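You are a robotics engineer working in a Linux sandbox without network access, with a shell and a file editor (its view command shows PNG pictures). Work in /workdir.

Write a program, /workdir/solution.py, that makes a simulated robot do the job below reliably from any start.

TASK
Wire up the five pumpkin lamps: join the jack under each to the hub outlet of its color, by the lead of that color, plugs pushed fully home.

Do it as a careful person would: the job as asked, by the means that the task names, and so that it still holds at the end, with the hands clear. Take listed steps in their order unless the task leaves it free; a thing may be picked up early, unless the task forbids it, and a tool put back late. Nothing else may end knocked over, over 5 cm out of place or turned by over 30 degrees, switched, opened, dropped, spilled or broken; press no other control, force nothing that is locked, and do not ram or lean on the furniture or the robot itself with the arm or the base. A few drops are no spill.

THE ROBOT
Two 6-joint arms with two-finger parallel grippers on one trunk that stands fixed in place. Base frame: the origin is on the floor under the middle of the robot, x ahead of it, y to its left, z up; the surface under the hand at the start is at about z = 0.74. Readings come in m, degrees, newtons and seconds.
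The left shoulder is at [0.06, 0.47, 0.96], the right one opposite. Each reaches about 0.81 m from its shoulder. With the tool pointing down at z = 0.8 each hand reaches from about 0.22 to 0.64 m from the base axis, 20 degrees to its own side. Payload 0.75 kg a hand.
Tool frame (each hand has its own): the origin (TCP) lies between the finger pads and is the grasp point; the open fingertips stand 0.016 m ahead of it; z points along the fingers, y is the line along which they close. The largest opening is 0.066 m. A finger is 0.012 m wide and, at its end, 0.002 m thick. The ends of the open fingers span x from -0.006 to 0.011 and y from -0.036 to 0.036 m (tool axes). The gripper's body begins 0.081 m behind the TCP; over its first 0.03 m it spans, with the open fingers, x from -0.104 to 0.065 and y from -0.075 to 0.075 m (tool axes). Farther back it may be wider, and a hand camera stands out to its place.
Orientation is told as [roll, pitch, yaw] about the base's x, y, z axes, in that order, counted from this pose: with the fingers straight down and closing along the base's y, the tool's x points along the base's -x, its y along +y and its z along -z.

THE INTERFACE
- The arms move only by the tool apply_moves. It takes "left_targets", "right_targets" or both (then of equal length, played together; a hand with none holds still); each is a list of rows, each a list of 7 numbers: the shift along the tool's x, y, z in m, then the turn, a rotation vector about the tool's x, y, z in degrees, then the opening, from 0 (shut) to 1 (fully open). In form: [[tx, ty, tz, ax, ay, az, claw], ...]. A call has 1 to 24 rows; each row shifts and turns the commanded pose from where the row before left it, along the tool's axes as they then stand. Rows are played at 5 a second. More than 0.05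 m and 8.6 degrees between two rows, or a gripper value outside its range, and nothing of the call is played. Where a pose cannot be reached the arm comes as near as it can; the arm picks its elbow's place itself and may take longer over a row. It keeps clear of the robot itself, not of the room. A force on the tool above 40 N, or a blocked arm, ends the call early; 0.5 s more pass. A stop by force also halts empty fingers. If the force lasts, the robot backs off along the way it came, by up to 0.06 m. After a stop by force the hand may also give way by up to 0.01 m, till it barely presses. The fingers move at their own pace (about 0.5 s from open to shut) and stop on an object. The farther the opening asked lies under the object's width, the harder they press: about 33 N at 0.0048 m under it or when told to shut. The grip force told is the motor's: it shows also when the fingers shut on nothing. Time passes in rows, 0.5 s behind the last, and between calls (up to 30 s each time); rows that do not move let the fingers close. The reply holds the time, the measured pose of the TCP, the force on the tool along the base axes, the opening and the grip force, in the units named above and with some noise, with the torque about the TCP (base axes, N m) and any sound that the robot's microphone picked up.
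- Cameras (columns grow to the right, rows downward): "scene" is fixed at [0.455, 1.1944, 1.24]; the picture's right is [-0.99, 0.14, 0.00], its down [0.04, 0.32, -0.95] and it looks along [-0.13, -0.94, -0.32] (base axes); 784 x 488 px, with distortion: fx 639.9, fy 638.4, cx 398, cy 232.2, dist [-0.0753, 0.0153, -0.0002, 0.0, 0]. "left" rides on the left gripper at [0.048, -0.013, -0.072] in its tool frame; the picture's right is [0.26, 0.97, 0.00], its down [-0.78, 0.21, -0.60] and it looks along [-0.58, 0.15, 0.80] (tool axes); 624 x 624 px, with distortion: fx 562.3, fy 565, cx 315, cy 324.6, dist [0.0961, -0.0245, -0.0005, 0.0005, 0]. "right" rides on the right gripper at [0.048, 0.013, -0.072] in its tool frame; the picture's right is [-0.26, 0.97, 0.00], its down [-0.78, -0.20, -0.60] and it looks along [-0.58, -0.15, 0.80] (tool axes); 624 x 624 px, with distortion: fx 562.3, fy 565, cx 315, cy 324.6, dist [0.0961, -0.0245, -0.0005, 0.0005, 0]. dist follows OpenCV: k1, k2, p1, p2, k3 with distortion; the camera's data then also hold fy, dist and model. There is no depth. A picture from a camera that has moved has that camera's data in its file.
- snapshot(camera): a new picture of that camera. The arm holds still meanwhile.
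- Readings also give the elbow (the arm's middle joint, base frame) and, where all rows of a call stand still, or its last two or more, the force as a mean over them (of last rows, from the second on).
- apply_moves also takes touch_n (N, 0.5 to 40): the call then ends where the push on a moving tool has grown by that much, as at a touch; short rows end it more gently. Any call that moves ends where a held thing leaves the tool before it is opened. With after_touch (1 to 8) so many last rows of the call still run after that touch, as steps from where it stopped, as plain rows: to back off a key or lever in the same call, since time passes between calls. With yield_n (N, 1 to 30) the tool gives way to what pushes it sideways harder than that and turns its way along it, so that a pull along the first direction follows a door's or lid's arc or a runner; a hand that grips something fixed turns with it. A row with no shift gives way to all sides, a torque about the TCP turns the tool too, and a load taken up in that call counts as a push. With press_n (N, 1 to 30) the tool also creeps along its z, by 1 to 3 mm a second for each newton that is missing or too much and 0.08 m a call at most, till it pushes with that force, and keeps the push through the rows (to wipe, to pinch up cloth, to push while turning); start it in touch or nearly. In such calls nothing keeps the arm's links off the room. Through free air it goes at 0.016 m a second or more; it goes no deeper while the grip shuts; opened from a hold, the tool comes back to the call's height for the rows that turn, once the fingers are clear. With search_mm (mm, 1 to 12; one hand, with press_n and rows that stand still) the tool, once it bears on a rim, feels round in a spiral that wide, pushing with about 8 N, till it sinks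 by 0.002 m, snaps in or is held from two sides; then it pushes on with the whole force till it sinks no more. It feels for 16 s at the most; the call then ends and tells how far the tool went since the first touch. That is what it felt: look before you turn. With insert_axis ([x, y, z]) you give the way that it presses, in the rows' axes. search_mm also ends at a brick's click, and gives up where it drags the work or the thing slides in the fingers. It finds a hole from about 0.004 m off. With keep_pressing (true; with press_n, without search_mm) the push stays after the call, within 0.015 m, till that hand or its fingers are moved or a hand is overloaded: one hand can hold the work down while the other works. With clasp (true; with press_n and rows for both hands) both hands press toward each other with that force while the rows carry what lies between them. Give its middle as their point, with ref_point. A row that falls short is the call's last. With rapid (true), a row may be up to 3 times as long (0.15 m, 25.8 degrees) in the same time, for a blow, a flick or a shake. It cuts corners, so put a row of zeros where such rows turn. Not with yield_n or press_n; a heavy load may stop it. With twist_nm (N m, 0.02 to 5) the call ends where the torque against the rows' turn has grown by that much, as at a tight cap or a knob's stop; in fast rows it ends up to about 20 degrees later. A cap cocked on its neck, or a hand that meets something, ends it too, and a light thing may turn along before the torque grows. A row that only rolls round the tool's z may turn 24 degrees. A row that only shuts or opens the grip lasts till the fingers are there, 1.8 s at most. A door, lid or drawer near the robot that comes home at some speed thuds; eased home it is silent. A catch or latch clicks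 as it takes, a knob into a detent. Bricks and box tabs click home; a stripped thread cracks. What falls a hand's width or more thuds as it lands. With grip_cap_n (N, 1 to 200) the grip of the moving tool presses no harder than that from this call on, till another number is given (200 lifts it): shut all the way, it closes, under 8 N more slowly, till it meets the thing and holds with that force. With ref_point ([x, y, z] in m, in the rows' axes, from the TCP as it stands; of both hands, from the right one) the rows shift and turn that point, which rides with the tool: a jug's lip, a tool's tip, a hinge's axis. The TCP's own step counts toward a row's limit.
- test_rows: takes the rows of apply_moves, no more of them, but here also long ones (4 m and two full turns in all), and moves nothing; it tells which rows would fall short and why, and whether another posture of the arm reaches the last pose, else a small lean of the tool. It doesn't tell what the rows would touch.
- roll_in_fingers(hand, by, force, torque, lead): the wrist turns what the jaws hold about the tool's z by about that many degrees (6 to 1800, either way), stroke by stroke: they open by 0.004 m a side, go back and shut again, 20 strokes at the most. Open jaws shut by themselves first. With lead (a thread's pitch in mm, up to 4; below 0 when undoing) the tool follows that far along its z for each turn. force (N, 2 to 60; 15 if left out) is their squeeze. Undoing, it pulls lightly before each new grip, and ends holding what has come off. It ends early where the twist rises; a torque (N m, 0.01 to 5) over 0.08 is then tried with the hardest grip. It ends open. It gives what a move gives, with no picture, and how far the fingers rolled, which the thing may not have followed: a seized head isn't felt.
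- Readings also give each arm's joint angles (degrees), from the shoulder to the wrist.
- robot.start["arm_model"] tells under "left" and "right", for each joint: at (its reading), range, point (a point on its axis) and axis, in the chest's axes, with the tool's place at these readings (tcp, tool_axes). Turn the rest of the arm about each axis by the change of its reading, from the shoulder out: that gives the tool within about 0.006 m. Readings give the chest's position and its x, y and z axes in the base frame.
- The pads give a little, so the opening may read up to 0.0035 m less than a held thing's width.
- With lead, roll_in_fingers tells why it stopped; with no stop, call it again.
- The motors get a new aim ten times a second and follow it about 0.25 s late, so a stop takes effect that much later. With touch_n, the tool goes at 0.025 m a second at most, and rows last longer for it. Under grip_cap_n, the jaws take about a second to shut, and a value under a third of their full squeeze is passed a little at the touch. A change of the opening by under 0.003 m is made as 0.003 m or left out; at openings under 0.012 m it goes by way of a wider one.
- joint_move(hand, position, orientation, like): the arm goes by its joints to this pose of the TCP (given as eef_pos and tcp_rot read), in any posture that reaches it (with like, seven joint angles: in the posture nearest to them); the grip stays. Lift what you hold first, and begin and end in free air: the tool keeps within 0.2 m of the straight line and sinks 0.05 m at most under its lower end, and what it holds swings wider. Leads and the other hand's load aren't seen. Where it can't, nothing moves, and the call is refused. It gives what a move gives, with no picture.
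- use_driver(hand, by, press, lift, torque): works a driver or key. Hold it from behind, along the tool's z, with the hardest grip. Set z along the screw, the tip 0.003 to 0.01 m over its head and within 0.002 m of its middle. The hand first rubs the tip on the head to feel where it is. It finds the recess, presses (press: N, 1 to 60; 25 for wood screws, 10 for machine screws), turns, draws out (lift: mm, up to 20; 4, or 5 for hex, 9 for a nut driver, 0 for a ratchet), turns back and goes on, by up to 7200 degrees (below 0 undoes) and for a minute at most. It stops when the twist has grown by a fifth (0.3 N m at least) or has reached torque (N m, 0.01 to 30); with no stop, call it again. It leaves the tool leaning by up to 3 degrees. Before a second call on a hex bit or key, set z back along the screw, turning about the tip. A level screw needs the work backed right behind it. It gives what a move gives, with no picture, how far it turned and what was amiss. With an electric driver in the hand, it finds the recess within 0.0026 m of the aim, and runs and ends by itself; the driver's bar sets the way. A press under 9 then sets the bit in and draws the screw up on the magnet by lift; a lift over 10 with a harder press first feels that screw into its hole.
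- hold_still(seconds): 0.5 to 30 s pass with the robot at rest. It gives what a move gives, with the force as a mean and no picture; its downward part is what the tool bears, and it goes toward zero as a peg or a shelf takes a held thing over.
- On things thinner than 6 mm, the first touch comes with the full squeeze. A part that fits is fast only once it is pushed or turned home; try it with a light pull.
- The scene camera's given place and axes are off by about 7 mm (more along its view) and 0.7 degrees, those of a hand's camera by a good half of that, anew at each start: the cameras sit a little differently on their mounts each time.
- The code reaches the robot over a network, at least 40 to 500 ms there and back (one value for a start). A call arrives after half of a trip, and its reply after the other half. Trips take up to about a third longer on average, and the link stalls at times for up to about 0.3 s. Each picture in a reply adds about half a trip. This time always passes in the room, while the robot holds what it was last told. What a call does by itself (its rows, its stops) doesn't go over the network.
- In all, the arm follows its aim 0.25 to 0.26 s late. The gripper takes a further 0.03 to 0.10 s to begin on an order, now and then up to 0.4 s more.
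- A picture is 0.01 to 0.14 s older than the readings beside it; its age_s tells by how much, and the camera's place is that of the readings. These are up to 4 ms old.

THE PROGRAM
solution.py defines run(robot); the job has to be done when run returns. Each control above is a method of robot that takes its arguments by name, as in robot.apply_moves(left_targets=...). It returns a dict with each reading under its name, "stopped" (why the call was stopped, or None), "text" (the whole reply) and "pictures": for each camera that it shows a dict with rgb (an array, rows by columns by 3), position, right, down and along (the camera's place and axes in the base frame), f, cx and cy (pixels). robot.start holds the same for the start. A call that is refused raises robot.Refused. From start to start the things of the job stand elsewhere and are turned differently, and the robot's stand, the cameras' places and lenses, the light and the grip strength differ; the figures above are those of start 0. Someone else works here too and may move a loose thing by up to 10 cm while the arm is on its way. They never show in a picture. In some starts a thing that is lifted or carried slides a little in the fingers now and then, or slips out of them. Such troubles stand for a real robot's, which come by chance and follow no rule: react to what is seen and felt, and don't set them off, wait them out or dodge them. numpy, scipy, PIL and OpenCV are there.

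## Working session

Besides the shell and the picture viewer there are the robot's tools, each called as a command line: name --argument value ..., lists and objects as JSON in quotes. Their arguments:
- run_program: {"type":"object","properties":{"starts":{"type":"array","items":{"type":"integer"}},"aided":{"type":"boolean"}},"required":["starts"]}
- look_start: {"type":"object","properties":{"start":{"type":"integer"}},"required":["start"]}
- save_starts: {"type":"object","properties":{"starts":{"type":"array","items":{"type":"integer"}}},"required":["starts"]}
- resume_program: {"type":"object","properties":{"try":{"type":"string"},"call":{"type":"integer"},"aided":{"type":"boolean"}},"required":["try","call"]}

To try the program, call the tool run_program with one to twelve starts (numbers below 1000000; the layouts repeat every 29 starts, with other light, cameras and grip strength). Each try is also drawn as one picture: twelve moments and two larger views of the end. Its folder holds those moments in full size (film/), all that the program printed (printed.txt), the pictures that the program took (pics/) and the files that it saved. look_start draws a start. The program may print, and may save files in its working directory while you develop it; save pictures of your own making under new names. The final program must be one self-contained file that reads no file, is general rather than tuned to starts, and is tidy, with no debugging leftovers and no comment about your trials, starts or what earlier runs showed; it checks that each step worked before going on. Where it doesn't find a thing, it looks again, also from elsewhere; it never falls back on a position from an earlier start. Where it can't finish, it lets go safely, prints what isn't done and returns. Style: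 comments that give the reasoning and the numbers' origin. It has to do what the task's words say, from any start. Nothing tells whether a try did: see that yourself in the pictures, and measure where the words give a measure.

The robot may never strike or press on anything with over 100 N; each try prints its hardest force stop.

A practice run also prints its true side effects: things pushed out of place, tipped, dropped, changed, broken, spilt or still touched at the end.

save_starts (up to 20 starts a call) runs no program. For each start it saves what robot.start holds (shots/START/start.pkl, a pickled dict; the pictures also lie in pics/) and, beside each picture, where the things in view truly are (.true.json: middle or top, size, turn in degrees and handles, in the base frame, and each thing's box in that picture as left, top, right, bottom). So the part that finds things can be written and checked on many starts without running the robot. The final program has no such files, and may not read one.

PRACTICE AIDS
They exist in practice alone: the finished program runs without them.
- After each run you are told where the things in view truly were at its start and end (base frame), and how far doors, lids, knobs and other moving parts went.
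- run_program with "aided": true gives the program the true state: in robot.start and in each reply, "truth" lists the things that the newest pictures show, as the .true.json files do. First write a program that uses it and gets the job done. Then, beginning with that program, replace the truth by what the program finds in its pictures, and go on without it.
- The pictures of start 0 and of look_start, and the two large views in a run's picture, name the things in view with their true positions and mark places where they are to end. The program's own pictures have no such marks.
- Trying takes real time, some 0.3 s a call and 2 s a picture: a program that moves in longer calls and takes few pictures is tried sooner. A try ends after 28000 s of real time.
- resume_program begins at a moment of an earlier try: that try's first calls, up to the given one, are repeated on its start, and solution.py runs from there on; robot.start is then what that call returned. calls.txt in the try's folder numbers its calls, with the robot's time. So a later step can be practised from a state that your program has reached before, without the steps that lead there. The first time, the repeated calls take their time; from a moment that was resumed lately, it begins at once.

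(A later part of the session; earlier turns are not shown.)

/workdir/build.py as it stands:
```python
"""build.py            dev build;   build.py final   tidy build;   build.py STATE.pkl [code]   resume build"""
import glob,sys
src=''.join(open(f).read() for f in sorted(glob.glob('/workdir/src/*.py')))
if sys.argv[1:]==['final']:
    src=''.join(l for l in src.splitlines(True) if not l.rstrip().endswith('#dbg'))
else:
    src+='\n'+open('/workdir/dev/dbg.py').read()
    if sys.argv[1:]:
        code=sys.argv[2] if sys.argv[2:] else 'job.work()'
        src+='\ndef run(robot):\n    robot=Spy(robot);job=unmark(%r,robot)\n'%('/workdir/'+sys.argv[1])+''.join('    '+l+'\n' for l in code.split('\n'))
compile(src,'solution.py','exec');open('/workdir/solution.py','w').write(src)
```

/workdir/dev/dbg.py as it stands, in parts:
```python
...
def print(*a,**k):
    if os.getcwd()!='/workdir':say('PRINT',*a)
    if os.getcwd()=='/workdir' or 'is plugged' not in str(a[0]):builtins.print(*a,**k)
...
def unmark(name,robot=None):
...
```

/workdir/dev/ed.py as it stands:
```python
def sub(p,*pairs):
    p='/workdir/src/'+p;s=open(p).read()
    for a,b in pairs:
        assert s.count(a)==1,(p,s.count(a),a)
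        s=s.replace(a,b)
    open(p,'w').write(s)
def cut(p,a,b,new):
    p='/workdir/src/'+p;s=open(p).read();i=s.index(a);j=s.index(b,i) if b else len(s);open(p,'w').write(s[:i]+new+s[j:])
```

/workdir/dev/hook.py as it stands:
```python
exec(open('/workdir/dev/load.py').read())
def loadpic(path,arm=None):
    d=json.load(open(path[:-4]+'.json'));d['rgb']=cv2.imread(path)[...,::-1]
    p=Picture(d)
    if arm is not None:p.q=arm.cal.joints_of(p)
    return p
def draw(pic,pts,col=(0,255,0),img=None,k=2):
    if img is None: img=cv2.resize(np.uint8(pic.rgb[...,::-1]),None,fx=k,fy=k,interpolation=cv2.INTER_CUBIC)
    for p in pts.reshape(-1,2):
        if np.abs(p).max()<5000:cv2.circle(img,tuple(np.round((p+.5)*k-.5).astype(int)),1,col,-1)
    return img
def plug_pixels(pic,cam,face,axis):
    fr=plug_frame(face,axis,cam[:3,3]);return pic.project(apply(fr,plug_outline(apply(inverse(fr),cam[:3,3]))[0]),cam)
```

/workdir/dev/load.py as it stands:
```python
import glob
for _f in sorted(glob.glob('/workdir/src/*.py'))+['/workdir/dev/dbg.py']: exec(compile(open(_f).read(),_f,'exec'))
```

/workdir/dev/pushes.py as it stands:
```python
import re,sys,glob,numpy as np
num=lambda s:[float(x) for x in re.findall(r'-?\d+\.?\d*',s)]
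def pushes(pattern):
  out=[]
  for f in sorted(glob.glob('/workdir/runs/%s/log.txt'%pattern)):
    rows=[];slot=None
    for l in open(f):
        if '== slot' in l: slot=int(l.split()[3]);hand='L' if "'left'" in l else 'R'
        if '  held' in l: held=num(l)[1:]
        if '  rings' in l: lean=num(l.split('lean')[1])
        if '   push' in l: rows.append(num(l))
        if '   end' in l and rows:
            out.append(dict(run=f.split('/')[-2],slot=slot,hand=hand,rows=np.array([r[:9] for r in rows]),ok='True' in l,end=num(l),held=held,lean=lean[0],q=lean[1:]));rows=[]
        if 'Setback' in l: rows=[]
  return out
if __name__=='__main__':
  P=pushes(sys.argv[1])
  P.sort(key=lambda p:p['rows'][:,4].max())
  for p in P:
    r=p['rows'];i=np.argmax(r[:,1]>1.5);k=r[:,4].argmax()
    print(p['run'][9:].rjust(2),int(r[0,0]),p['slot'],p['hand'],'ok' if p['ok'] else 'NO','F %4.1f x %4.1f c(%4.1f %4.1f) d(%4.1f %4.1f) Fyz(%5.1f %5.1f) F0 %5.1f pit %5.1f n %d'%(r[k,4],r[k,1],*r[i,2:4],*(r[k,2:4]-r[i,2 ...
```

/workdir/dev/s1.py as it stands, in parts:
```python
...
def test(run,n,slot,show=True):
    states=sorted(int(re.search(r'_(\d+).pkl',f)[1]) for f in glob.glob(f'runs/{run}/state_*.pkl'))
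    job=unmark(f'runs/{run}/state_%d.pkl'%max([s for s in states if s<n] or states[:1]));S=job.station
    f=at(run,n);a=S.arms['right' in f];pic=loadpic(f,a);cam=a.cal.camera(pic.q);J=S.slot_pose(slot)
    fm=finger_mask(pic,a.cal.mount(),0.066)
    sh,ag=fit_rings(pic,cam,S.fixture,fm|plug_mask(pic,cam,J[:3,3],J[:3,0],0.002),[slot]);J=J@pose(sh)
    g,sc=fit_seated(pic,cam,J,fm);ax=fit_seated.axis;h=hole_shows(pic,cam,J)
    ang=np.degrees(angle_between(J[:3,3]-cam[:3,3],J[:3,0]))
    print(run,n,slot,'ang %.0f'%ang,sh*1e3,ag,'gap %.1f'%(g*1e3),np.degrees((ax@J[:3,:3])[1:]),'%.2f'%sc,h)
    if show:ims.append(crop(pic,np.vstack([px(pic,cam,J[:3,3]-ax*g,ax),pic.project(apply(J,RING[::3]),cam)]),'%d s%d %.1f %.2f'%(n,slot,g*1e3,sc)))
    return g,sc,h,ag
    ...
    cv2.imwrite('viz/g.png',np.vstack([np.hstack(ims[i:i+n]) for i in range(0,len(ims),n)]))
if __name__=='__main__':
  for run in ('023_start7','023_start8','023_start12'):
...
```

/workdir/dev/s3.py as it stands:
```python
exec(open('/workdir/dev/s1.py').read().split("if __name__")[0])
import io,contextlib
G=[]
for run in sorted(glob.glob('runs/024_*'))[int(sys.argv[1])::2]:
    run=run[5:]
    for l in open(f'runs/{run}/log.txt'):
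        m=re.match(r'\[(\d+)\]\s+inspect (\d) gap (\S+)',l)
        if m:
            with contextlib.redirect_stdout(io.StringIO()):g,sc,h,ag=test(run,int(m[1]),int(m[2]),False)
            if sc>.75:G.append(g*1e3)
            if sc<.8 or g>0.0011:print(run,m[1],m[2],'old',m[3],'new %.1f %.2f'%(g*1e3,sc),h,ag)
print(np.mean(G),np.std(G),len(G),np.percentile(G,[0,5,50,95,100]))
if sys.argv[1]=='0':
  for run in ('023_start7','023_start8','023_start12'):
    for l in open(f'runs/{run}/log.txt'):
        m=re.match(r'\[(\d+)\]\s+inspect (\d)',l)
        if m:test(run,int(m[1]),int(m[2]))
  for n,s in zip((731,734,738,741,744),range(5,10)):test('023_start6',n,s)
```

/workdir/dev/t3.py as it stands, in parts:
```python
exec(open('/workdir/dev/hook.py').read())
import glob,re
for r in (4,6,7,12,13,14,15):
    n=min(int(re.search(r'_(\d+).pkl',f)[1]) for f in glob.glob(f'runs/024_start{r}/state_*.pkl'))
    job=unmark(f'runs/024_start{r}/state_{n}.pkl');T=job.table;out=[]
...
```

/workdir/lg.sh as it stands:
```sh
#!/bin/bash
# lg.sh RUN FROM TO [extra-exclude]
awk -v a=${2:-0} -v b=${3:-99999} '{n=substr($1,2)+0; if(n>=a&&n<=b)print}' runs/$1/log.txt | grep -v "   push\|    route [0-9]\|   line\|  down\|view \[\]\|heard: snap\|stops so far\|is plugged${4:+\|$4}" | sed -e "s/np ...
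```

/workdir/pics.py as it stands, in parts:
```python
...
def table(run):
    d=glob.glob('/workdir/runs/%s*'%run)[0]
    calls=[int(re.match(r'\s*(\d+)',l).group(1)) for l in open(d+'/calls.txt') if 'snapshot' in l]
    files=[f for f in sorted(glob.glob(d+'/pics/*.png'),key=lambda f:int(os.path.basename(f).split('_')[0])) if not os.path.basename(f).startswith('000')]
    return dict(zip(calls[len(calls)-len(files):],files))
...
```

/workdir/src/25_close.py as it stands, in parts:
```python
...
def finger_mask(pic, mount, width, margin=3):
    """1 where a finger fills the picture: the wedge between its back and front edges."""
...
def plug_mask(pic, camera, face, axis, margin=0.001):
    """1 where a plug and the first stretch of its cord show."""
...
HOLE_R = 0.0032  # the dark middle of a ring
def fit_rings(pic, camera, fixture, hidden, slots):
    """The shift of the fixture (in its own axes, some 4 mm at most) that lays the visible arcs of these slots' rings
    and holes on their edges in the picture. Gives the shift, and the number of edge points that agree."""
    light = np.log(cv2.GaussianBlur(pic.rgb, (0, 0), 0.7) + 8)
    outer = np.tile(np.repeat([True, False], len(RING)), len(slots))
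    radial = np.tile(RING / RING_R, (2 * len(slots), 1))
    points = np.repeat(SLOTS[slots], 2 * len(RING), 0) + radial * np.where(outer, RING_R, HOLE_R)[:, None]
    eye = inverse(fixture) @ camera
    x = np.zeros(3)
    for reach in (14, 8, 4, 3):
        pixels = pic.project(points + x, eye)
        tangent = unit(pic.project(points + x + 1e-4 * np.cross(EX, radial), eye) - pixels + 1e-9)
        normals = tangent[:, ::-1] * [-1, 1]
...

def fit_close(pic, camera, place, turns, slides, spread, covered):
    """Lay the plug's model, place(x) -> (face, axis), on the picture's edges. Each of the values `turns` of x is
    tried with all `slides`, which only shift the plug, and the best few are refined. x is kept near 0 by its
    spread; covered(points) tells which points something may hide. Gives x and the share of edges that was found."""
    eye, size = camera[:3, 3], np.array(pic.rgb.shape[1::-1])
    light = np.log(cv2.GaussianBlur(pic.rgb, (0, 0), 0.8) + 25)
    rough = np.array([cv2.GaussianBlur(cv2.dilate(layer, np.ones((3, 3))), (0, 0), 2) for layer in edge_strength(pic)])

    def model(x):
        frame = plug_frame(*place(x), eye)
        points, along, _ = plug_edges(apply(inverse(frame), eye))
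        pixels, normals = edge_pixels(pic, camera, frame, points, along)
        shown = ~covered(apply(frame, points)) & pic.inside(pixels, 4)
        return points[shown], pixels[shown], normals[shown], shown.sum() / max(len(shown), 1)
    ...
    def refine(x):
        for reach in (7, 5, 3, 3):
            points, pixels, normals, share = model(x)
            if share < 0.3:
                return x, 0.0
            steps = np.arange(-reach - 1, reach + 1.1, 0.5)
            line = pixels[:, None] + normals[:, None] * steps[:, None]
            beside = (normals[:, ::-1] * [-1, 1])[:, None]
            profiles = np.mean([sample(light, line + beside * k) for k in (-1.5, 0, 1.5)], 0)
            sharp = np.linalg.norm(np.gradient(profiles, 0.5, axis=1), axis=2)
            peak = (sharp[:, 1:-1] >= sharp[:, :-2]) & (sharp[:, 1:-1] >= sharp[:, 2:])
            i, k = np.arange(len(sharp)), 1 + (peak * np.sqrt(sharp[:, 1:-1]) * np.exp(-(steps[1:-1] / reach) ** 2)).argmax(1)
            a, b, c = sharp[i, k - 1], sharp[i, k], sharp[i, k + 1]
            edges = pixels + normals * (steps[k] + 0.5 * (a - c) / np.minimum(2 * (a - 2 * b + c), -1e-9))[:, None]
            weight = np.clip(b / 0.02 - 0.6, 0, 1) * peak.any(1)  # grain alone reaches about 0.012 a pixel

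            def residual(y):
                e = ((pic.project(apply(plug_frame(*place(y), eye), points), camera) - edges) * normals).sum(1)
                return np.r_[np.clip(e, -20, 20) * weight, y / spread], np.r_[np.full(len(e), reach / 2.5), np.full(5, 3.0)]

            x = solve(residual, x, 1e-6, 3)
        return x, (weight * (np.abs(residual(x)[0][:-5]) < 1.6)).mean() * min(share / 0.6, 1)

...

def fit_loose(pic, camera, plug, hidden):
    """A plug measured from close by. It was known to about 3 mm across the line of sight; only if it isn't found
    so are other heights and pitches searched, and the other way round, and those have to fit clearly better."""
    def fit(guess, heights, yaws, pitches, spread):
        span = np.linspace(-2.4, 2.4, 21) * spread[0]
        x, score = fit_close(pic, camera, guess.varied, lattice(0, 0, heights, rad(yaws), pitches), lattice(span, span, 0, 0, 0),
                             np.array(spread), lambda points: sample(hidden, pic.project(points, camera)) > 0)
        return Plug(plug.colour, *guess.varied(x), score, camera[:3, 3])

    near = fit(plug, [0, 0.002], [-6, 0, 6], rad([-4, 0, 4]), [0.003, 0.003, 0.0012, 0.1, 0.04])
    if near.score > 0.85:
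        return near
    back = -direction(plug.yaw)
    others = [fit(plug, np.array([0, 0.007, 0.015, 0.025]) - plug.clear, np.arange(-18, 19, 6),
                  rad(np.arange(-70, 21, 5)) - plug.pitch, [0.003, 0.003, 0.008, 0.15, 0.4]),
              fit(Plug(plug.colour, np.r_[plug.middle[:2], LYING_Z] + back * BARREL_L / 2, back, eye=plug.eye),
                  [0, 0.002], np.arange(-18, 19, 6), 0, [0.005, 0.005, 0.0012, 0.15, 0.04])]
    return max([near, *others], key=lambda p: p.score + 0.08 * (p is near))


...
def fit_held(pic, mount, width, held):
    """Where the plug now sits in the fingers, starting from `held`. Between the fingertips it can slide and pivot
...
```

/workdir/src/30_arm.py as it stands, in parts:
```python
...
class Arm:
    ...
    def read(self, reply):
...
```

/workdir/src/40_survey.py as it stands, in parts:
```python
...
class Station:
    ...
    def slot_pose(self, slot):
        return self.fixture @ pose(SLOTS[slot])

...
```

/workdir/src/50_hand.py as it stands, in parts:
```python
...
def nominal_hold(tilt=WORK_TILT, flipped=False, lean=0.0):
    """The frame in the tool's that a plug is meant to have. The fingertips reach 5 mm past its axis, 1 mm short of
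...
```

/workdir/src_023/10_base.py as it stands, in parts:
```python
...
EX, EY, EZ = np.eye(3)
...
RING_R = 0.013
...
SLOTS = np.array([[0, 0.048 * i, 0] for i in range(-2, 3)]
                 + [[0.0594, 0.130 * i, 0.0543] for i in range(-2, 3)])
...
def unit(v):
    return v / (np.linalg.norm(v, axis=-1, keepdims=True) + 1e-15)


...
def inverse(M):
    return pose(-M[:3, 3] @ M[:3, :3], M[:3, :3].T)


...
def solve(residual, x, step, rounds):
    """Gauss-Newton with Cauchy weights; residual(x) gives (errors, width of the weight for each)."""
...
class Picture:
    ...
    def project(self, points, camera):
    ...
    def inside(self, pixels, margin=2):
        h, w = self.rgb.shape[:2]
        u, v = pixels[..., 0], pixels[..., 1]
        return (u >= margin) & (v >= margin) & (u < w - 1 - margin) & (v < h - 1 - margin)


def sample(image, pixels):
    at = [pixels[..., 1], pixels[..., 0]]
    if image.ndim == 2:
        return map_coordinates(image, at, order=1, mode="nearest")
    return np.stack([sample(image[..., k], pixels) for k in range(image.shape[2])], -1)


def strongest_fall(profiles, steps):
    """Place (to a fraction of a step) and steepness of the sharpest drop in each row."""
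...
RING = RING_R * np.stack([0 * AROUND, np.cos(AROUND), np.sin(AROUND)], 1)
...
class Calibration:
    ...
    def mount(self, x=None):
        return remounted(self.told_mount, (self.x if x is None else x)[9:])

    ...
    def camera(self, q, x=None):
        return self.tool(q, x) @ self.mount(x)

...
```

```bash
cd /workdir && grep -n "RING_R\|^RING\|^SLOTS" src/10_base.py; grep -n -A14 "def strongest_fall" src/10_base.py; grep -n -A45 "def find_rings" src/10_base.py; cat > dev/r0.py <<'E'
exec(open('/workdir/dev/hook.py').read())
import re,sys,glob;sys.path.insert(0,'/workdir');from pics import table
D=[]
for run in sorted(glob.glob('runs/024_*'))[int(sys.argv[1])::2]:
    run=run[5:];tab=table(run)
    states=sorted(int(re.search(r'_(\d+).pkl',f)[1]) for f in glob.glob(f'runs/{run}/state_*.pkl'))
    job=unmark(f'runs/{run}/state_{states[0]}.pkl');S=job.station;first=None
    for l in open(f'runs/{run}/log.txt'):
        n=int(l[1:l.index(']')])
        if '== slot' in l:slot=int(l.split()[3]);first=None
        if '  held' in l and first is None:first=n
        m=re.match(r'\[(\d+)\]\s+inspect (\d)',l)
        if '  held' in l:w=float(l.split()[-1])
        if '  rings' in l or m:
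            f=tab[n];a=S.arms['right' in f];pic=loadpic(f,a);cam=a.cal.camera(pic.q)
            if m:
                s=int(m[2]);J=S.slot_pose(s);hid=finger_mask(pic,a.cal.mount(),0.066)|plug_mask(pic,cam,J[:3,3],J[:3,0],0.002);held=None
            else:
                s=slot;held,_=fit_held(pic,a.cal.mount(),w,nominal_hold());hid=finger_mask(pic,a.cal.mount(),w)|plug_mask(pic,a.cal.mount(),held[:3,3],held[:3,0])
            D.append(dict(run=run,n=n,f=f,cam=cam,mount=a.cal.mount(),fixture=S.fixture,slot=s,hid=np.packbits(hid),held=held,w=w,first=tab.get(first),hand=a.hand))
pickle.dump(D,open('/tmp/rings%s.pkl'%sys.argv[1],'wb'))
E
(python3 dev/r0.py 0 & python3 dev/r0.py 1; wait)
```

```text
14:RING_R = 0.013
17:SLOTS = np.array([[0, 0.048 * i, 0] for i in range(-2, 3)]
195:RING = RING_R * np.stack([0 * AROUND, np.cos(AROUND), np.sin(AROUND)], 1)
185:def strongest_fall(profiles, steps):
186-    """Place (to a fraction of a step) and steepness of the sharpest drop in each row."""
187-    slope = cv2.GaussianBlur(-np.gradient(profiles, axis=1).astype(np.float32), (9, 1), 1.6)
188-    i, k = np.arange(len(slope)), np.clip(slope.argmax(1), 1, len(steps) - 2)
189-    a, b, c = slope[i, k - 1], slope[i, k], slope[i, k + 1]
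190-    part = np.clip((a - c) / np.minimum(2 * (a - 2 * b + c), -1e-6), -1, 1)
191-    return steps[k] + part * (steps[1] - steps[0]), b
192-
193-
194-AROUND = np.linspace(0, 2 * np.pi, 48, endpoint=False)
195-RING = RING_R * np.stack([0 * AROUND, np.cos(AROUND), np.sin(AROUND)], 1)
196-
197-
198-def ellipse_points(ellipse, t, scale=1.0):
199-    (cx, cy), (a, b), tilt = ellipse
228:def find_rings(pic):
229-    """Whole rings: evenly coloured ellipses with a dark hole. Gives (colour, middle and size on the plane z = 1)."""
230-    smooth = cv2.GaussianBlur(pic.rgb, (0, 0), 0.9)
231-    found, middles = [], []
232-    for channel in range(3):
233-        for level in 22 * 1.23 ** np.arange(10):
234-            mask = (smooth[..., channel] > level).astype(np.uint8)
235-            outlines, tree = cv2.findContours(mask, cv2.RETR_CCOMP, cv2.CHAIN_APPROX_NONE)
236-            for i, outline in enumerate(outlines):
237-                if not 40 < len(outline) < 900 or tree[0, i, 3] >= 0 or tree[0, i, 2] < 0:
238-                    continue
239-                e = cv2.fitEllipse(outline)
240-                if min(e[1]) < 10 or ellipse_misfit(e, outline[:, 0]).mean() > 0.6:
241-                    continue
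242-                if any(np.hypot(*np.subtract(e[0], m)) < 6 for m in middles):
243-                    continue
244-                paint = sample(smooth, ellipse_points(e, AROUND[:, None], np.array([0.5, 0.65, 0.8]))).reshape(-1, 3)
245-                colour = np.median(paint, 0)
246-                hole = sample(smooth, ellipse_points(e, AROUND, 0.08)).max(-1).min()
247-                if hole > 0.75 * colour.max() or np.percentile(np.abs(paint - colour).max(1), 85) > 0.2 * colour.max() + 4:
248-                    continue
249-                # The edge lies where the colour is half way between the paint and its ground.
250-                rim = ellipse_points(e, AROUND)
251-                out = unit(np.roll(rim, -1, 0) - np.roll(rim, 1, 0))[:, ::-1] * [1, -1]
252-                steps = np.linspace(-3.5, 3.5, 15)
253-                across = sample(pic.rgb, rim[:, None] + out[:, None] * steps[:, None])
254-                ground = across[:, -2:].mean(1, keepdims=True)
255-                gap = across[:, :2].mean(1, keepdims=True) - ground
256-                share = np.clip(((across - ground) * gap).sum(-1) / ((gap ** 2).sum(-1) + 1e-6), -0.2, 1.2)
257-                rim = rim + out * (steps[0] + (share[:, 1:] + share[:, :-1]).sum(1) * 0.25)[:, None]
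258-                e = cv2.fitEllipse(rim.astype(np.float32))
259-                if pic.inside(rim, 3).all() and np.percentile(ellipse_misfit(e, rim), 90) < 0.6:
260-                    middles.append(e[0])
261-                    found.append((colour_name(colour), middle_and_size(pic.rays(ellipse_points(e, AROUND))[:, :2])))
262-    return found
263-
264-
265-# Three straight edges of a finger's outline as its hand's camera sees it (back, tip, front), in the
266-# tool frame, y counted outward from half the opening. Triangulated from pictures at several openings.
267-FINGER_EDGES = 1e-3 * np.array([[[13.5, 13.25, -10], [8.3, 1.98, 16]],
268-                                [[8.3, -0.08, 16], [-1.5, -0.14, 16]],
269-                                [[-1.5, -0.14, 16], [-10.8, 2.44, -10]]])
270-
271-
272-def finger_outline(pic, mount, width):
273-    """Pixels along both fingers' edges, and the normals that point off the fingers."""
```

```bash
cd /workdir && cat > dev/r1.py <<'E'
exec(open('/workdir/dev/hook.py').read())
import sys
def fit_rings2(pic, camera, fixture, hidden, slots, mode, hole=HOLE_R, spread=0.004):
    smooth = cv2.GaussianBlur(pic.rgb, (0, 0), 0.7)
    outer = np.tile(np.repeat([True, False], len(RING)), len(slots))
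    radial = np.tile(RING / RING_R, (2 * len(slots), 1))
    points = np.repeat(SLOTS[slots], 2 * len(RING), 0) + radial * np.where(outer, RING_R, hole)[:, None]
    eye = inverse(fixture) @ camera
    x = np.zeros(3)
    for reach in (14, 8, 4, 3):
        pixels = pic.project(points + x, eye)
        tangent = unit(pic.project(points + x + 1e-4 * np.cross(EX, radial), eye) - pixels + 1e-9)
        normals = tangent[:, ::-1] * [-1, 1]
        normals *= np.sign((normals * (pic.project(points + x + 1e-4 * radial, eye) - pixels)).sum(1))[:, None]
        steps = np.arange(-reach, reach + 0.1, 0.5)
        line = pixels[:, None] + normals[:, None] * steps[:, None]
        across = sample(smooth, line)
        if mode==0 or reach>5:
            profiles = np.log(across.max(-1)+8) * np.where(outer, 1, -1)[:, None]
        else:
            gap = across[:, :2].mean(1, keepdims=True) - across[:, -2:].mean(1, keepdims=True)
            profiles = (across*unit(gap+1e-9)).sum(-1)/(across.mean((1,2))[:,None]+8)
        offset, steep = strongest_fall(profiles, steps)
        edges = pixels + normals * offset[:, None]
        good = ((steep > 0.03) & pic.inside(edges, 3) & (sample(hidden, edges) == 0) & (sample(hidden, pixels) == 0)
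                & ((points - eye[:3, 3]) @ eye[:3, 2] > 0.05) & (outer | (reach < 10)))
        def residual(y):
            e = ((pic.project(points[good] + y, eye) - edges[good]) * normals[good]).sum(1)
            return np.r_[e, y / spread], np.r_[np.full(len(e), max(reach / 5, 0.7)), np.full(3, 1e3)]
        x = solve(residual, x, 1e-6, 4)
    e=residual(x)[0][:-3]
    return x, (np.abs(e) < 1.5).sum(), np.median(e[~outer[good]]) if (~outer[good]).any() else np.nan, np.median(np.abs(e))
D=pickle.load(open('/tmp/rings0.pkl','rb'))+pickle.load(open('/tmp/rings1.pkl','rb'))
if __name__=='__main__':
  R={}
  for d in D:
    pic=loadpic(d['f']);hid=np.unpackbits(d['hid']).reshape(624,624);los=unit(SLOTS[d['slot']]-(inverse(d['fixture'])@d['cam'])[:3,3]);out=[]
    for mode in (0,1):
        x,n,h,m=fit_rings2(pic,d['cam'],d['fixture'],hid,[d['slot']] if d['held'] is None else list(range(10)),mode)
        out+=[x@los*1e3,n,h,m]
    R.setdefault((d['held'] is None,d['slot']),[]).append(out)
  np.set_printoptions(precision=2)
  for k in sorted(R):print(k,len(R[k]),np.nanmean(R[k],0),'sd',np.std(R[k],0)[[0,4]])
E
python3 dev/r1.py
```

```text
(False, 0) 11 [  0.52  90.09  -0.06   0.37   0.47 108.55  -0.41   0.51] sd [0.73 0.62]
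(False, 1) 12 [-0.42 70.25  0.03  0.3   0.17 77.92 -0.14  0.33] sd [1.13 0.92]
(False, 2) 10 [  0.06 138.1   -0.05   0.33   0.11 140.8   -0.45   0.32] sd [0.31 0.35]
(False, 3) 10 [ 0.22 69.7   0.22  0.48  0.27 79.1   0.11  0.37] sd [0.49 0.51]
(False, 4) 10 [  0.51 150.9    0.34   0.35   0.52 151.3    0.09   0.27] sd [0.69 0.71]
(False, 5) 9 [-1.24 62.44  0.23  0.25 -0.32 62.89 -0.15  0.13] sd [0.85 0.87]
(False, 6) 14 [ 1.12 61.29  0.21  0.24 -0.07 63.    0.15  0.19] sd [1.31 0.63]
(False, 7) 11 [ 0.64 85.18  0.12  0.44  0.61 88.09 -0.25  0.35] sd [0.63 0.61]
(False, 8) 14 [ 1.87 56.64  0.12  0.21  0.46 57.14  0.08  0.13] sd [0.7  0.48]
(False, 9) 10 [-0.21 63.1   0.19  0.19  0.29 63.3  -0.02  0.14] sd [0.53 0.7 ]
(True, 0) 9 [-2.78 31.22   nan  0.1  -0.55 31.22   nan  0.08] sd [0.74 0.54]
(True, 1) 10 [-2.82 30.     nan  0.1  -0.52 29.6    nan  0.09] sd [0.83 0.58]
(True, 2) 9 [-0.97 28.33   nan  0.17 -0.94 29.56   nan  0.18] sd [0.78 1.9 ]
(True, 3) 9 [-2.83 29.56   nan  0.12 -0.74 29.33   nan  0.11] sd [1.27 0.88]
(True, 4) 9 [ 1.16 28.11   nan  0.1   0.05 30.78   nan  0.1 ] sd [1.05 0.61]
(True, 5) 9 [-2.5  31.89   nan  0.08 -0.76 31.78   nan  0.08] sd [0.79 0.64]
(True, 6) 15 [ 2.61 26.13   nan  0.14 -0.42 31.8    nan  0.1 ] sd [1.2 0.5]
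(True, 7) 10 [-2.95 31.4    nan  0.09 -1.07 31.4    nan  0.07] sd [1.06 0.67]
(True, 8) 14 [ 2.36 30.86   nan  0.07 -0.39 31.57   nan  0.07] sd [0.83 0.42]
(True, 9) 9 [-1.7  31.78   nan  0.08 -0.21 31.67   nan  0.07] sd [0.86 0.75]/workdir/dev/r1.py:43: RuntimeWarning: Mean of empty slice
  for k in sorted(R):print(k,len(R[k]),np.nanmean(R[k],0),'sd',np.std(R[k],0)[[0,4]])
```

```bash
cd /workdir && python3 - <<'E'
import sys;sys.path.insert(0,'dev')
from ed import *
sub('25_close.py',('''    light = np.log(cv2.GaussianBlur(pic.rgb, (0, 0), 0.7) + 8)
    outer =''','''    smooth = cv2.GaussianBlur(pic.rgb, (0, 0), 0.7)
    outer ='''),
('''        line = pixels[:, None] + normals[:, None] * steps[:, None]
        # A ring is lighter than its ground, and its hole darker than the ring, in the strongest channel at least.
        profiles = sample(light, line).max(-1) * np.where(outer, 1, -1)[:, None]
''','''        across = sample(smooth, pixels[:, None] + normals[:, None] * steps[:, None])
        if reach > 5:
            # A ring is lighter than its ground, and its hole darker than the ring, in the strongest channel at least.
            profiles = np.log(across.max(-1) + 8) * np.where(outer, 1, -1)[:, None]
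        else:
            # That finds an edge up to a pixel off, by the paint's colour; the plain blend of its two sides doesn't.
            sides = across[:, :2].mean(1, keepdims=True) - across[:, -2:].mean(1, keepdims=True)
            profiles = (across * unit(sides + 1e-9)).sum(-1) / (across.mean((1, 2))[:, None] + 8)
'''))
E
python3 build.py; cat > dev/r2.py <<'E'
exec(open('/workdir/dev/hook.py').read())
import sys,inspect
src=open('/workdir/src/25_close.py').read();src=src[src.index('def fit_close'):src.index('def fit_loose')]
if sys.argv[1]=='1':
    src=src.replace("light = np.log(cv2.GaussianBlur(pic.rgb, (0, 0), 0.8) + 25)","light = cv2.GaussianBlur(pic.rgb, (0, 0), 0.8)").replace("np.gradient(profiles, 0.5, axis=1), axis=2)","np.gradient(profiles, 0.5, axis=1) / (profiles.mean(1, keepdims=True) + 25), axis=2)")
exec(src)
D=pickle.load(open('/tmp/rings0.pkl','rb'))+pickle.load(open('/tmp/rings1.pkl','rb'))
R={};seen=set()
for d in D:
    if d['held'] is None or d['first'] in seen:continue
    seen.add(d['first']);N0=nominal_hold()
    a,sa=fit_held(loadpic(d['first']),d['mount'],d['w'],N0);b,sb=fit_held(loadpic(d['f']),d['mount'],d['w'],a)
    los=unit(a[:3,3]-d['mount'][:3,3]);dd=b[:3,3]-a[:3,3]
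    R.setdefault(d['slot'],[]).append([dd@los*1e3,np.linalg.norm(dd-los*(dd@los))*1e3,(a[:3,3]-N0[:3,3])@los*1e3,(b[:3,3]-N0[:3,3])@los*1e3,sa,sb])
np.set_printoptions(precision=2)
for k in sorted(R):print(k,len(R[k]),np.median(R[k],0),'sd',np.std(R[k],0)[[0,2,3]])
E
(python3 dev/r2.py 0 >/tmp/a0 & python3 dev/r2.py 1 >/tmp/a1; wait); cat /tmp/a0; echo; cat /tmp/a1
```

```text
0 10 [-0.39  0.29 -0.22 -0.6   0.86  0.86] sd [0.89 1.67 1.61]
1 10 [-0.15  0.21 -1.19 -1.08  0.94  0.95] sd [0.62 1.09 0.92]
2 10 [-0.57  0.18 -0.84 -1.25  0.92  0.92] sd [0.68 0.81 0.97]
3 10 [-0.04  0.23  0.21 -0.05  0.94  0.93] sd [0.5  1.56 1.5 ]
4 10 [-0.59  0.29 -1.51 -2.15  0.89  0.94] sd [0.38 1.26 1.35]
5 9 [-1.28  0.12 -0.67 -1.72  0.94  0.88] sd [0.66 1.31 1.35]
6 13 [-1.49  0.13 -0.41 -1.64  0.92  0.84] sd [1.01 0.36 0.93]
7 11 [-0.74  0.21  1.35  0.34  0.86  0.88] sd [1.06 1.27 1.47]
8 11 [-1.29  0.18 -1.14 -1.99  0.92  0.88] sd [0.73 1.   0.85]
9 10 [-1.05  0.08 -1.42 -2.42  0.95  0.93] sd [0.84 2.64 2.27]

0 10 [-0.39  0.32 -0.4  -0.41  0.86  0.86] sd [0.56 1.32 1.28]
1 10 [-0.33  0.16 -1.26 -1.71  0.93  0.93] sd [0.71 1.4  0.97]
2 10 [-0.3   0.21 -1.11 -1.61  0.9   0.91] sd [0.83 0.84 0.95]
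3 10 [ 0.1   0.18 -0.24 -0.41  0.92  0.94] sd [0.62 1.53 1.35]
4 10 [-0.5   0.29 -1.8  -2.34  0.9   0.93] sd [0.58 1.31 1.49]
5 9 [-0.79  0.17 -0.97 -2.01  0.92  0.88] sd [0.99 1.27 1.43]
6 13 [-0.73  0.17 -0.9  -1.47  0.92  0.84] sd [1.12 0.52 1.05]
7 11 [-0.19  0.2   1.09  0.09  0.87  0.88] sd [1.01 1.32 1.32]
8 11 [-0.75  0.16 -1.5  -1.51  0.91  0.89] sd [0.83 0.9  1.03]
9 10 [-0.7   0.08 -1.75 -2.44  0.92  0.94] sd [0.66 1.94 1.72]
```

```bash
cd /workdir && python3 - <<'E'
import sys;sys.path.insert(0,'dev')
from ed import *
sub('25_close.py',("light = np.log(cv2.GaussianBlur(pic.rgb, (0, 0), 0.8) + 25)","smooth = cv2.GaussianBlur(pic.rgb, (0, 0), 0.8)"),
("np.mean([sample(light, line + beside * k)","np.mean([sample(smooth, line + beside * k)"),
("np.gradient(profiles, 0.5, axis=1), axis=2)","np.gradient(profiles, 0.5, axis=1) / (profiles.mean(1, keepdims=True) + 25), axis=2)"))
E
python3 build.py; (python3 dev/s3.py 1 > /tmp/a1 &  python3 dev/s3.py 0 > /tmp/a0; wait); cat /tmp/a1 /tmp/a0 | grep -v "ang.*True"; cat src/30_arm.py | sed -n 1,133p
```

```text
024_start13 629 2 old 0.4 new 0.1 0.74 False 24
024_start15 234 6 old 3.5 new 2.8 0.43 True 32
024_start15 671 0 old 0.7 new 0.4 0.78 False 31
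024_start15 674 1 old 0.2 new -0.0 0.63 False 28
024_start17 216 6 old 3.1 new 3.1 0.64 True 32
024_start17 266 6 old 3.6 new 2.9 0.59 True 31
024_start4 635 7 old 1.5 new 1.4 0.93 False 32
024_start7 312 8 old 3.3 new 3.2 0.33 True 32
0.4413987096719556 0.27028875469033636 41 [-0.   0.   0.4  0.8  1.4]
024_start12 708 8 old 1.9 new 2.0 0.97 False 31
024_start12 741 9 old 1.1 new 1.2 0.97 False 32
024_start14 432 7 old 3.3 new 2.9 0.42 True 32
024_start14 723 3 old 0.7 new 0.4 0.76 False 22
024_start16 657 6 old 4.8 new 1.1 0.95 False 32
024_start18 717 5 old 1.2 new 1.2 0.96 False 32
024_start6 206 6 old 2.1 new 2.1 0.96 False 32
024_start6 674 3 old 0.7 new 1.4 0.93 False 25
0.5435382325018664 0.43384002032577246 55 [-0.2  0.   0.5  1.3  2.1]
023_start7 1419 5 ang 51 [-0.2  0.7  0.5] 32 gap 0.6 [ 0.5 -0.2] 0.94 False
023_start7 1428 2 ang 49 [-0.4  0.3  0.4] 31 gap 0.7 [-6.2  0.1] 0.97 False
023_start8 637 3 ang 32 [-0.4  0.3 -0.4] 36 gap 3.3 [10.7 -2.7] 0.99 False
023_start12 672 0 ang 50 [-0.1  0.2  0.3] 31 gap 0.8 [-0.6  0.3] 0.93 False
023_start12 685 8 ang 51 [-0.5 -0.3  0.3] 31 gap 2.3 [2.7 0.4] 0.98 False
023_start6 731 5 ang 54 [-0.5 -0.1  2.4] 31 gap 0.4 [ 0.9 -0.4] 0.91 False
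023_start6 734 6 ang 54 [0.1 0.3 1.3] 31 gap 0.8 [-2.3  0.3] 0.88 False
023_start6 738 7 ang 54 [-1.6  0.3  1.6] 31 gap 3.5 [ 0.9 -0.4] 0.89 False
023_start6 741 8 ang 53 [-0.1  0.5  0.7] 31 gap 0.7 [-1.4 -0.8] 0.93 False
023_start6 744 9 ang 53 [-0.6  0.1  1.7] 32 gap 0.2 [1.5 0.2] 0.97 False


# ---------------------------------------------------------------- moving an arm

FULL_OPENING = 0.066
# Half the width of each joint's dead band: how far its command must lead before friction lets it move.
DEAD_BAND = rad([0.33, 0.72, 0.5, 0.22, 0.22, 0.3])
# The joints' ranges less a margin; also the elbow stays 30 degrees from straight and the wrist 15 from its
# singular line, where small steps of the tool need large ones of the joints.
Q_MIN, Q_MAX = rad([-120, -95, 41, -160, 15, -168]), rad([120, 67, 160, 160, 121, 168])


class Setback(Exception):
    """A step didn't work; the hand is made free and the work is planned anew."""


class NoWay(Setback):
    """A move wasn't begun, as it would come too near something."""


TROUBLES = (Setback, ValueError, cv2.error)  # the last two come from a fit that a picture gives no hold


class Arm:
    """Moves one arm to true poses. `aim` follows the robot's commanded pose, `lead` where in its dead band each
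    joint's command stands."""

    def __init__(self, robot, hand):
        self.robot, self.hand, self.side = robot, hand, SIDE[hand]
        self.cal = Calibration(robot.start, hand)
        self.chain = self.cal.chain
        self.opening = FULL_OPENING
        self.table = None
        self.heard_pop = False  # the sound of a plug that is pulled out
        self.read(robot.start)
        self.aim, self.lead = self.q.copy(), np.zeros(6)

    def read(self, reply):
        roll, pitch, yaw = rad(reply[self.hand + "_tcp_rot"])
        told = pose(reply[self.hand + "_eef_pos"], rot_z(yaw) @ rot_y(pitch) @ rot_x(roll) @ DOWN)
        self.q = self.chain.backward(told)
        if self.q is None:
            self.q = rad(reply[self.hand + "_joint angles"])[[0, 1, 3, 4, 5, 6]]
        self.width = reply[self.hand + "_width"]
        self.force = np.array(reply[self.hand + "_contact_force"])
        self.text = reply.get("text", "")
        self.heard_pop |= "pop" in self.text

    @property
    def tool(self):
        return self.cal.tool(self.q)

    def reach(self, M, slack=0.0):
        """Joint angles for the true pose M, or None if they come too near a limit."""
        q = self.cal.joints(M)
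        return q if q is not None and (q > Q_MIN - slack).all() and (q < Q_MAX + slack).all() else None

    def jacobian(self, point):
        """Shift of a point of the tool, and the tool's turn, for each joint."""
        now, nudged = self.tool, [self.cal.tool(self.q + d) for d in np.eye(6) * 1e-6]
        return np.array([np.r_[apply(M, point) - apply(now, point), turn_of(M[:3, :3] @ now[:3, :3].T)]
                         for M in nudged]).T / 1e-6

    def play(self, aims):
        """Send the joint aims as rows."""
        aims, rows = [self.aim, *aims], []
        while len(rows) < len(aims) - 1:
            a, b = aims[len(rows):len(rows) + 2]
            step = inverse(self.chain.forward(a)) @ self.chain.forward(b)
            row = np.r_[step[:3, 3], np.degrees(turn_of(step[:3, :3])), self.opening / FULL_OPENING]
            if np.linalg.norm(row[:3]) > 0.049 or np.linalg.norm(row[3:6]) > 8.5:  # the limits of a row
                aims.insert(len(rows) + 1, (a + b) / 2)
            else:
                rows.append(row.tolist())
        for i in range(0, len(rows), 24):
            before = self.q
            try:
                reply = self.robot.apply_moves(**{self.hand + "_targets": rows[i:i + 24]})
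            except self.robot.Refused as why:
                raise Setback(f"a move of the {self.hand} arm was refused: {why}") from None
            self.read(reply)
            odd(self)  #dbg
            if reply["stopped"]:
                self.aim, self.lead = self.q.copy(), np.zeros(6)
                raise Setback(f"the {self.hand} arm was stopped: {reply['stopped']}")
            aim = aims[min(i + 24, len(rows))]
            self.lead = np.clip(self.lead + (aim - self.aim) - (self.q - before), -DEAD_BAND, DEAD_BAND)
            self.aim = aim

    def between(self, qa, qb, step):
        """Joint angles that take the TCP straight from qa to qb. The hand turns as in a joint move, which is
        always the way round that the wrist allows."""
        marks = [self.chain.forward(qa + (qb - qa) * t) for t in np.linspace(0, 1, 5)]
        a, b = marks[0][:3, 3], marks[-1][:3, 3]
        swing = sum(np.linalg.norm(turn_of(M[:3, :3].T @ N[:3, :3])) for M, N in zip(marks, marks[1:]))
        n = int(np.ceil(max(np.linalg.norm(b - a) / step, swing / rad(7), 1)))
        path = []
        for t in np.arange(1, n + 1) / n:
            q = qa + (qb - qa) * t
            straight = self.chain.backward(pose(a + (b - a) * t, self.chain.forward(q)[:3, :3]))
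            path.append(q if straight is None else straight)
        return path

    def go(self, *targets, step=0.035):
        """Through true poses. The command leads each joint by its dead band, the way it last has to go."""
        goals = [self.reach(M, rad(6)) for M in targets]
        if any(goal is None for goal in goals):
            raise Setback(f"out of the {self.hand} arm's reach")
        # A free arm is never farther from its command than friction and sag allow.
        self.aim = self.q + np.clip(self.aim - self.q, -rad(3), rad(3))
        offset = self.aim - self.q - self.lead
        aims, last, lead = [self.aim], self.q, self.lead
        for goal in goals:
            way = goal - last
            share = np.clip(np.abs(way) / rad(0.12), 0, 1)
            lead = lead + share * (np.sign(way) * DEAD_BAND - lead)
            aims += self.between(aims[-1], goal + offset + lead, step)
            last = goal
        self.play(aims[1:])

    def grip(self, opening):
        self.opening = opening
        self.play([self.aim] * 2)

    def look(self):
        """A picture, and the camera's true pose. The pause first lets the arm come to rest."""
        self.play([self.aim])
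        pic = Picture(self.robot.snapshot(camera=self.hand)["pictures"][self.hand])
        pic.q = self.cal.joints_of(pic)
        if pic.q is None:
            pic.q = self.q
        self.table = table_tint(pic, self.table)
        return pic, self.cal.camera(pic.q)
```

```bash
cd /workdir && cat > dev/p3.py <<'E'
exec(open('/workdir/dev/pushes.py').read().split("if __name__")[0])
np.set_printoptions(precision=1,suppress=True,linewidth=200)
P=[p for p in pushes('02[34]*') if p['rows'][0,1]<-3]
for x in (0.5,1.5,2.5,3,3.5,4,5,6,7,9):
    F=[p['rows'][p['rows'][:,1]<=x,4].max() for p in P if p['ok']]
    print(x,np.percentile(F,[50,90,97,99,100]),'| failed',np.array([p['rows'][p['rows'][:,1]<=x,4].max() for p in P if not p['ok'] and p['rows'][:,1].max()>3]))
print(np.percentile([p['rows'][-1,1] for p in P if p['ok']],[0,5,50,95,100]))
E
python3 dev/p3.py; ./lg.sh 024_start12 440 500 "route" | cut -c1-200; ./lg.sh 024_start16 526 560 "route" | cut -c1-200
```

```text
0.5 [ 4.   7.7  9.5 10.7 11.2] | failed [1.1 1.1 6.5 8.6 3.7 6.4]
1.5 [ 6.1  9.8 11.2 12.5 14.9] | failed [ 1.1  1.1 10.1  8.6  3.7  9.3]
2.5 [ 8.1 12.4 15.2 18.8 19.8] | failed [ 1.5  1.8 21.3 12.2  8.1 11.9]
3 [ 9.1 14.  17.8 19.8 20.8] | failed [ 4.1  5.4 21.3 16.5 10.4 16.7]
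3.5 [10.1 17.4 19.7 20.9 23.5] | failed [ 4.8  5.4 22.5 23.3 13.8 20. ]
4 [12.1 18.4 21.6 23.5 24.8] | failed [ 8.5  5.4 25.  24.6 13.8 20. ]
5 [13.7 18.8 23.5 24.8 26.1] | failed [12.1 10.6 25.  27.1 13.8 20. ]
6 [14.4 18.8 23.5 24.8 26.5] | failed [12.1 10.6 25.  27.1 16.1 21.9]
7 [14.7 18.8 23.5 24.8 26.5] | failed [14.3 15.4 25.  27.1 16.1 22.1]
9 [14.7 18.8 23.5 24.8 26.5] | failed [22.4 25.9 26.4 27.1 16.1 22.1]
[2.2 3.1 5.  7.4 9.1]
[442]   width 0.011
[443]   spot y(378.3,100.0,746.0,60,0|1.00) 1.1132997701562959
[449] mark t=713 [0, 1, 2, 4, 6, 7, 8]
[452] view [y(381.3,115.4,746.0,74,-0|0.85)]
[452] == slot 5 yellow jack (y(381.3,115.4,746.0,74,-0|0.85), 'right', ([-0.8,  0. ,  0.6]), 'lean 0', True)
[457]   seen y(384.7,115.3,745.4,72,-21|0.82) was y(381.3,115.4,746.0,74,-0|0.85) yellow
[457] PRINT Setback: the yellow plug needs another grip.
[458] mark t=733 [0, 1, 2, 4, 6, 7, 8]
[462] view [y(380.2,116.0,746.0,74,-1|0.70)]
[462] == slot 5 yellow jack (y(384.7,115.3,745.4,72,-21|0.82), 'left', ([-0.8,  0. ,  0.6]), 'lean 0', False)
[467]   seen y(380.9,113.5,746.0,78,-17|0.95) was y(384.7,115.3,745.4,72,-21|0.82) None
[472]   width 0.0029
[472] PRINT Setback: the fingers missed the yellow plug.
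[474] mark t=763 [0, 1, 2, 4, 6, 7, 8]
[477] view [y(380.8,116.4,746.0,86,-0|0.79)]
[477] == slot 5 yellow jack (y(380.8,116.4,746.0,86,-0|0.79), 'right', ([-0.8,  0. ,  0.6]), 'lean 0', True)
[482]   seen y(385.1,112.6,744.2,79,-24|0.83) was y(380.8,116.4,746.0,86,-0|0.79) yellow
[482] PRINT Setback: the yellow plug needs another grip.
[483] mark t=783 [0, 1, 2, 4, 6, 7, 8]
[487] view [y(380.1,113.6,746.5,103,-57|0.66), y(380.1,117.4,746.0,86,-0|0.58)]
[490] view [o(320.6,-431.8,746.0,-77,-0|0.95), o(279.6,-441.0,746.0,-77,-0|0.91)]
[493] view [o(318.9,-431.6,746.0,-78,-0|0.91), o(277.5,-440.7,746.0,-79,-0|0.85)]
[497] view [y(379.0,98.5,747.3,-103,-46|0.59)]
[500] == slot 5 yellow jack None
[500]   tow [379.   80.2 758.6] 0.000 y(384.8,50.4,741.8,-67,-0|1.00) [([399.6,  16.9, 768.7])] ('left', (0.0), False)
[526]   width 0.0111
[529]   held [-2.2 -0.1 -0.4] [0.  0.3 0.1] bite 4.6 score 0.97 w 0.0111
[529] PRINT Setback: the plug didn't go into the yellow outlet.
[530]   spot y(341.5,120.0,746.0,60,0|1.00) 0.6972802726437811
[536] mark t=843 [0, 2, 3, 4, 6, 7, 8, 9]
[539] view [y(341.8,133.4,746.0,87,-0|0.84), y(218.5,294.1,746.0,92,-0|0.64)]
[539] == slot 1 yellow outlet (y(341.8,133.4,746.0,87,-0|0.84), 'right', ([-0.8,  0. ,  0.6]), 'lean 0', True)
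[544]   seen y(340.8,129.6,749.0,90,-17|0.95) was y(341.8,133.4,746.0,87,-0|0.84) yellow
[544] PRINT Setback: the yellow plug needs another grip.
[545] mark t=865 [0, 2, 3, 4, 6, 7, 8, 9]
[545] == slot 5 yellow jack (y(340.8,129.6,749.0,90,-17|0.95), 'right', ([-0.8,  0. ,  0.6]), 'lean -8', True)
[549]   seen y(341.1,130.0,748.8,90,-17|1.00) was y(340.8,129.6,749.0,90,-17|0.95) yellow
[553]   width 0.0108
[556]   held [ 0.5 -0.1  5. ] [ 0.  -0.7 -0.7] bite 9.8 score 0.96 w 0.0108
```

```bash
cd /workdir && sed -n 1,96p src/40_survey.py
```

```text
# ---------------------------------------------------------------- finding the fixture

def match_rings(camera, rings):
    """Which slots a picture's rings are, with nothing known but the table's height. A ring's size gives its
    distance; the two rows' unlike pitches make the match unique once both show. Gives (slots, fixture's origin)."""
    if len(rings) < 4:
        return None
    seen = np.array([m for _, m in rings])
    rays = np.c_[seen[:, :2], np.ones(len(seen))] @ camera[:3, :3].T
    points = camera[:3, 3] + rays * (RING_R * np.sqrt(np.abs(rays[:, 0])) / seen[:, 2])[:, None]
    anchor = points[np.linalg.norm(points - points.mean(0), axis=1).argmin()]
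    matches = []
    for slot in SLOTS:
        slots = np.linalg.norm((points - anchor + slot)[:, None] - SLOTS, axis=2).argmin(1)
        a, b = SLOTS[slots] - SLOTS[slots].mean(0), points - points.mean(0)
        if len(set(slots)) < len(slots) or slots.min() > 4 or slots.max() < 5:
            continue
        R = nearest_rotation(b.T @ a + 1e-4 * np.eye(3))
        matches.append((np.sqrt(((b - a @ R.T) ** 2).sum(1).mean()), list(slots), anchor - slot))
    matches.sort(key=lambda m: m[0])
    if matches and matches[0][0] < 0.008 and abs(matches[0][2][2] - OUTLET_Z) < 0.06:
        return matches[0][1:]
    return None


class Station:
    """The two arms, and the hub and riser as they have measured them."""

    def __init__(self, robot):
        self.arms = [Arm(robot, hand) for hand in HANDS]
        self.place = self.colours = None
        self.votes = np.zeros((len(SLOTS), len(COLOURS)))
        self.filled = set()
        self.active = None

    @property
    def fixture(self):
        return fixture_pose(self.place)

    def slot_pose(self, slot):
        return self.fixture @ pose(SLOTS[slot])

    def clearance(self, M, opening, held=None, fingers=True):
        """How near the hand at the pose M (with a plug held at `held`) comes to anything that stands fast."""
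        body = apply(M, HAND_BODY)
        parts = [body] + [apply(M, finger_points(opening))] * fingers
        if held is not None:
            parts.append(apply(M @ held, np.outer(np.linspace(-TAIL_L, PIN_L, 5), EX)))
        points = np.vstack(parts)
        nearest = min(body[:, 2].min() - TABLE_Z - 0.01, box_distance(points, BENCH))
        if self.place is not None:
            boxes = np.array([*FIXTURE, *map(seated_box, self.filled)])
            nearest = min(nearest, box_distance(apply(inverse(self.fixture), points), boxes))
        return nearest

    def route(self, arm, target, held=None):
        """Poses on a clear way to the target: up, across and down again, so that neither the fingers nor a plug get
        under a cord; higher and nearer the free middle if need be, or lower if nothing else is in reach.
        A free move ends up to a centimetre off its command, hence the 15 mm that are asked for."""
        opening, lane = max(arm.opening, arm.width), 0.33 if self.place is None else self.place[0] - 0.13
        enough = min(0.015, *(self.clearance(M, opening, held) - 0.002 for M in (arm.tool, target)))
        across = (target[:3, 3] - arm.tool[:3, 3]) * [1, 1, 0]
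        ends = (shifted(arm.tool, unit(across) * min(np.linalg.norm(across), 0.02)), target)  # eases a taut cord
        detours = [(ABOVE_CORDS, 0), (ABOVE_CORDS, 0.5), (0.89, 1), (0.94, 0.5), (1.02, 1), (0.84, 0), (0.84, 0.5), (0, 0)]
        best = (min(enough, 0.003) - 0.004, None)
        for height, inward in detours[-1:] * bool(np.linalg.norm(across) < 0.03) + detours:
            detour = [shifted(M, [(lane - M[0, 3]) * inward, 0, max(height - M[2, 3], 0)]) for M in ends if inward or M[2, 3] < height]
            poses = [M for M in detour if arm.reach(M, rad(3)) is not None] + [target]
            path = [arm.q]
            for M in poses:
                path += arm.between(path[-1], arm.cal.joints(M), 0.015)
            if np.abs(np.diff(path, axis=0)).max() > rad(30):  # the wrist would flip
                continue
            nearest = min(self.clearance(arm.cal.tool(q), opening, held) for q in path[1:])
            if nearest >= enough:
                say("    route", height, inward, len(poses))  #dbg
                return poses
            if nearest > best[0]:
                best = (nearest, poses)
        if best[1] is None:
            raise NoWay(f"no clear way for the {arm.hand} arm")
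        say("    route best", best[0] * 1e3, [M[:3, 3] * 1e3 for M in best[1]])  #dbg
        return best[1]

    def travel(self, arm, target, held=None):
        """One arm works at a time; the other waits on its own side."""
        if self.active not in (None, arm):
            self.park(self.active)
        if arm.reach(target, rad(6)) is None:
            raise Setback(f"out of the {arm.hand} arm's reach")
        self.active = arm
        arm.go(*self.route(arm, target, held), step=0.035 if held is None else 0.02)

    def park(self, arm):
```

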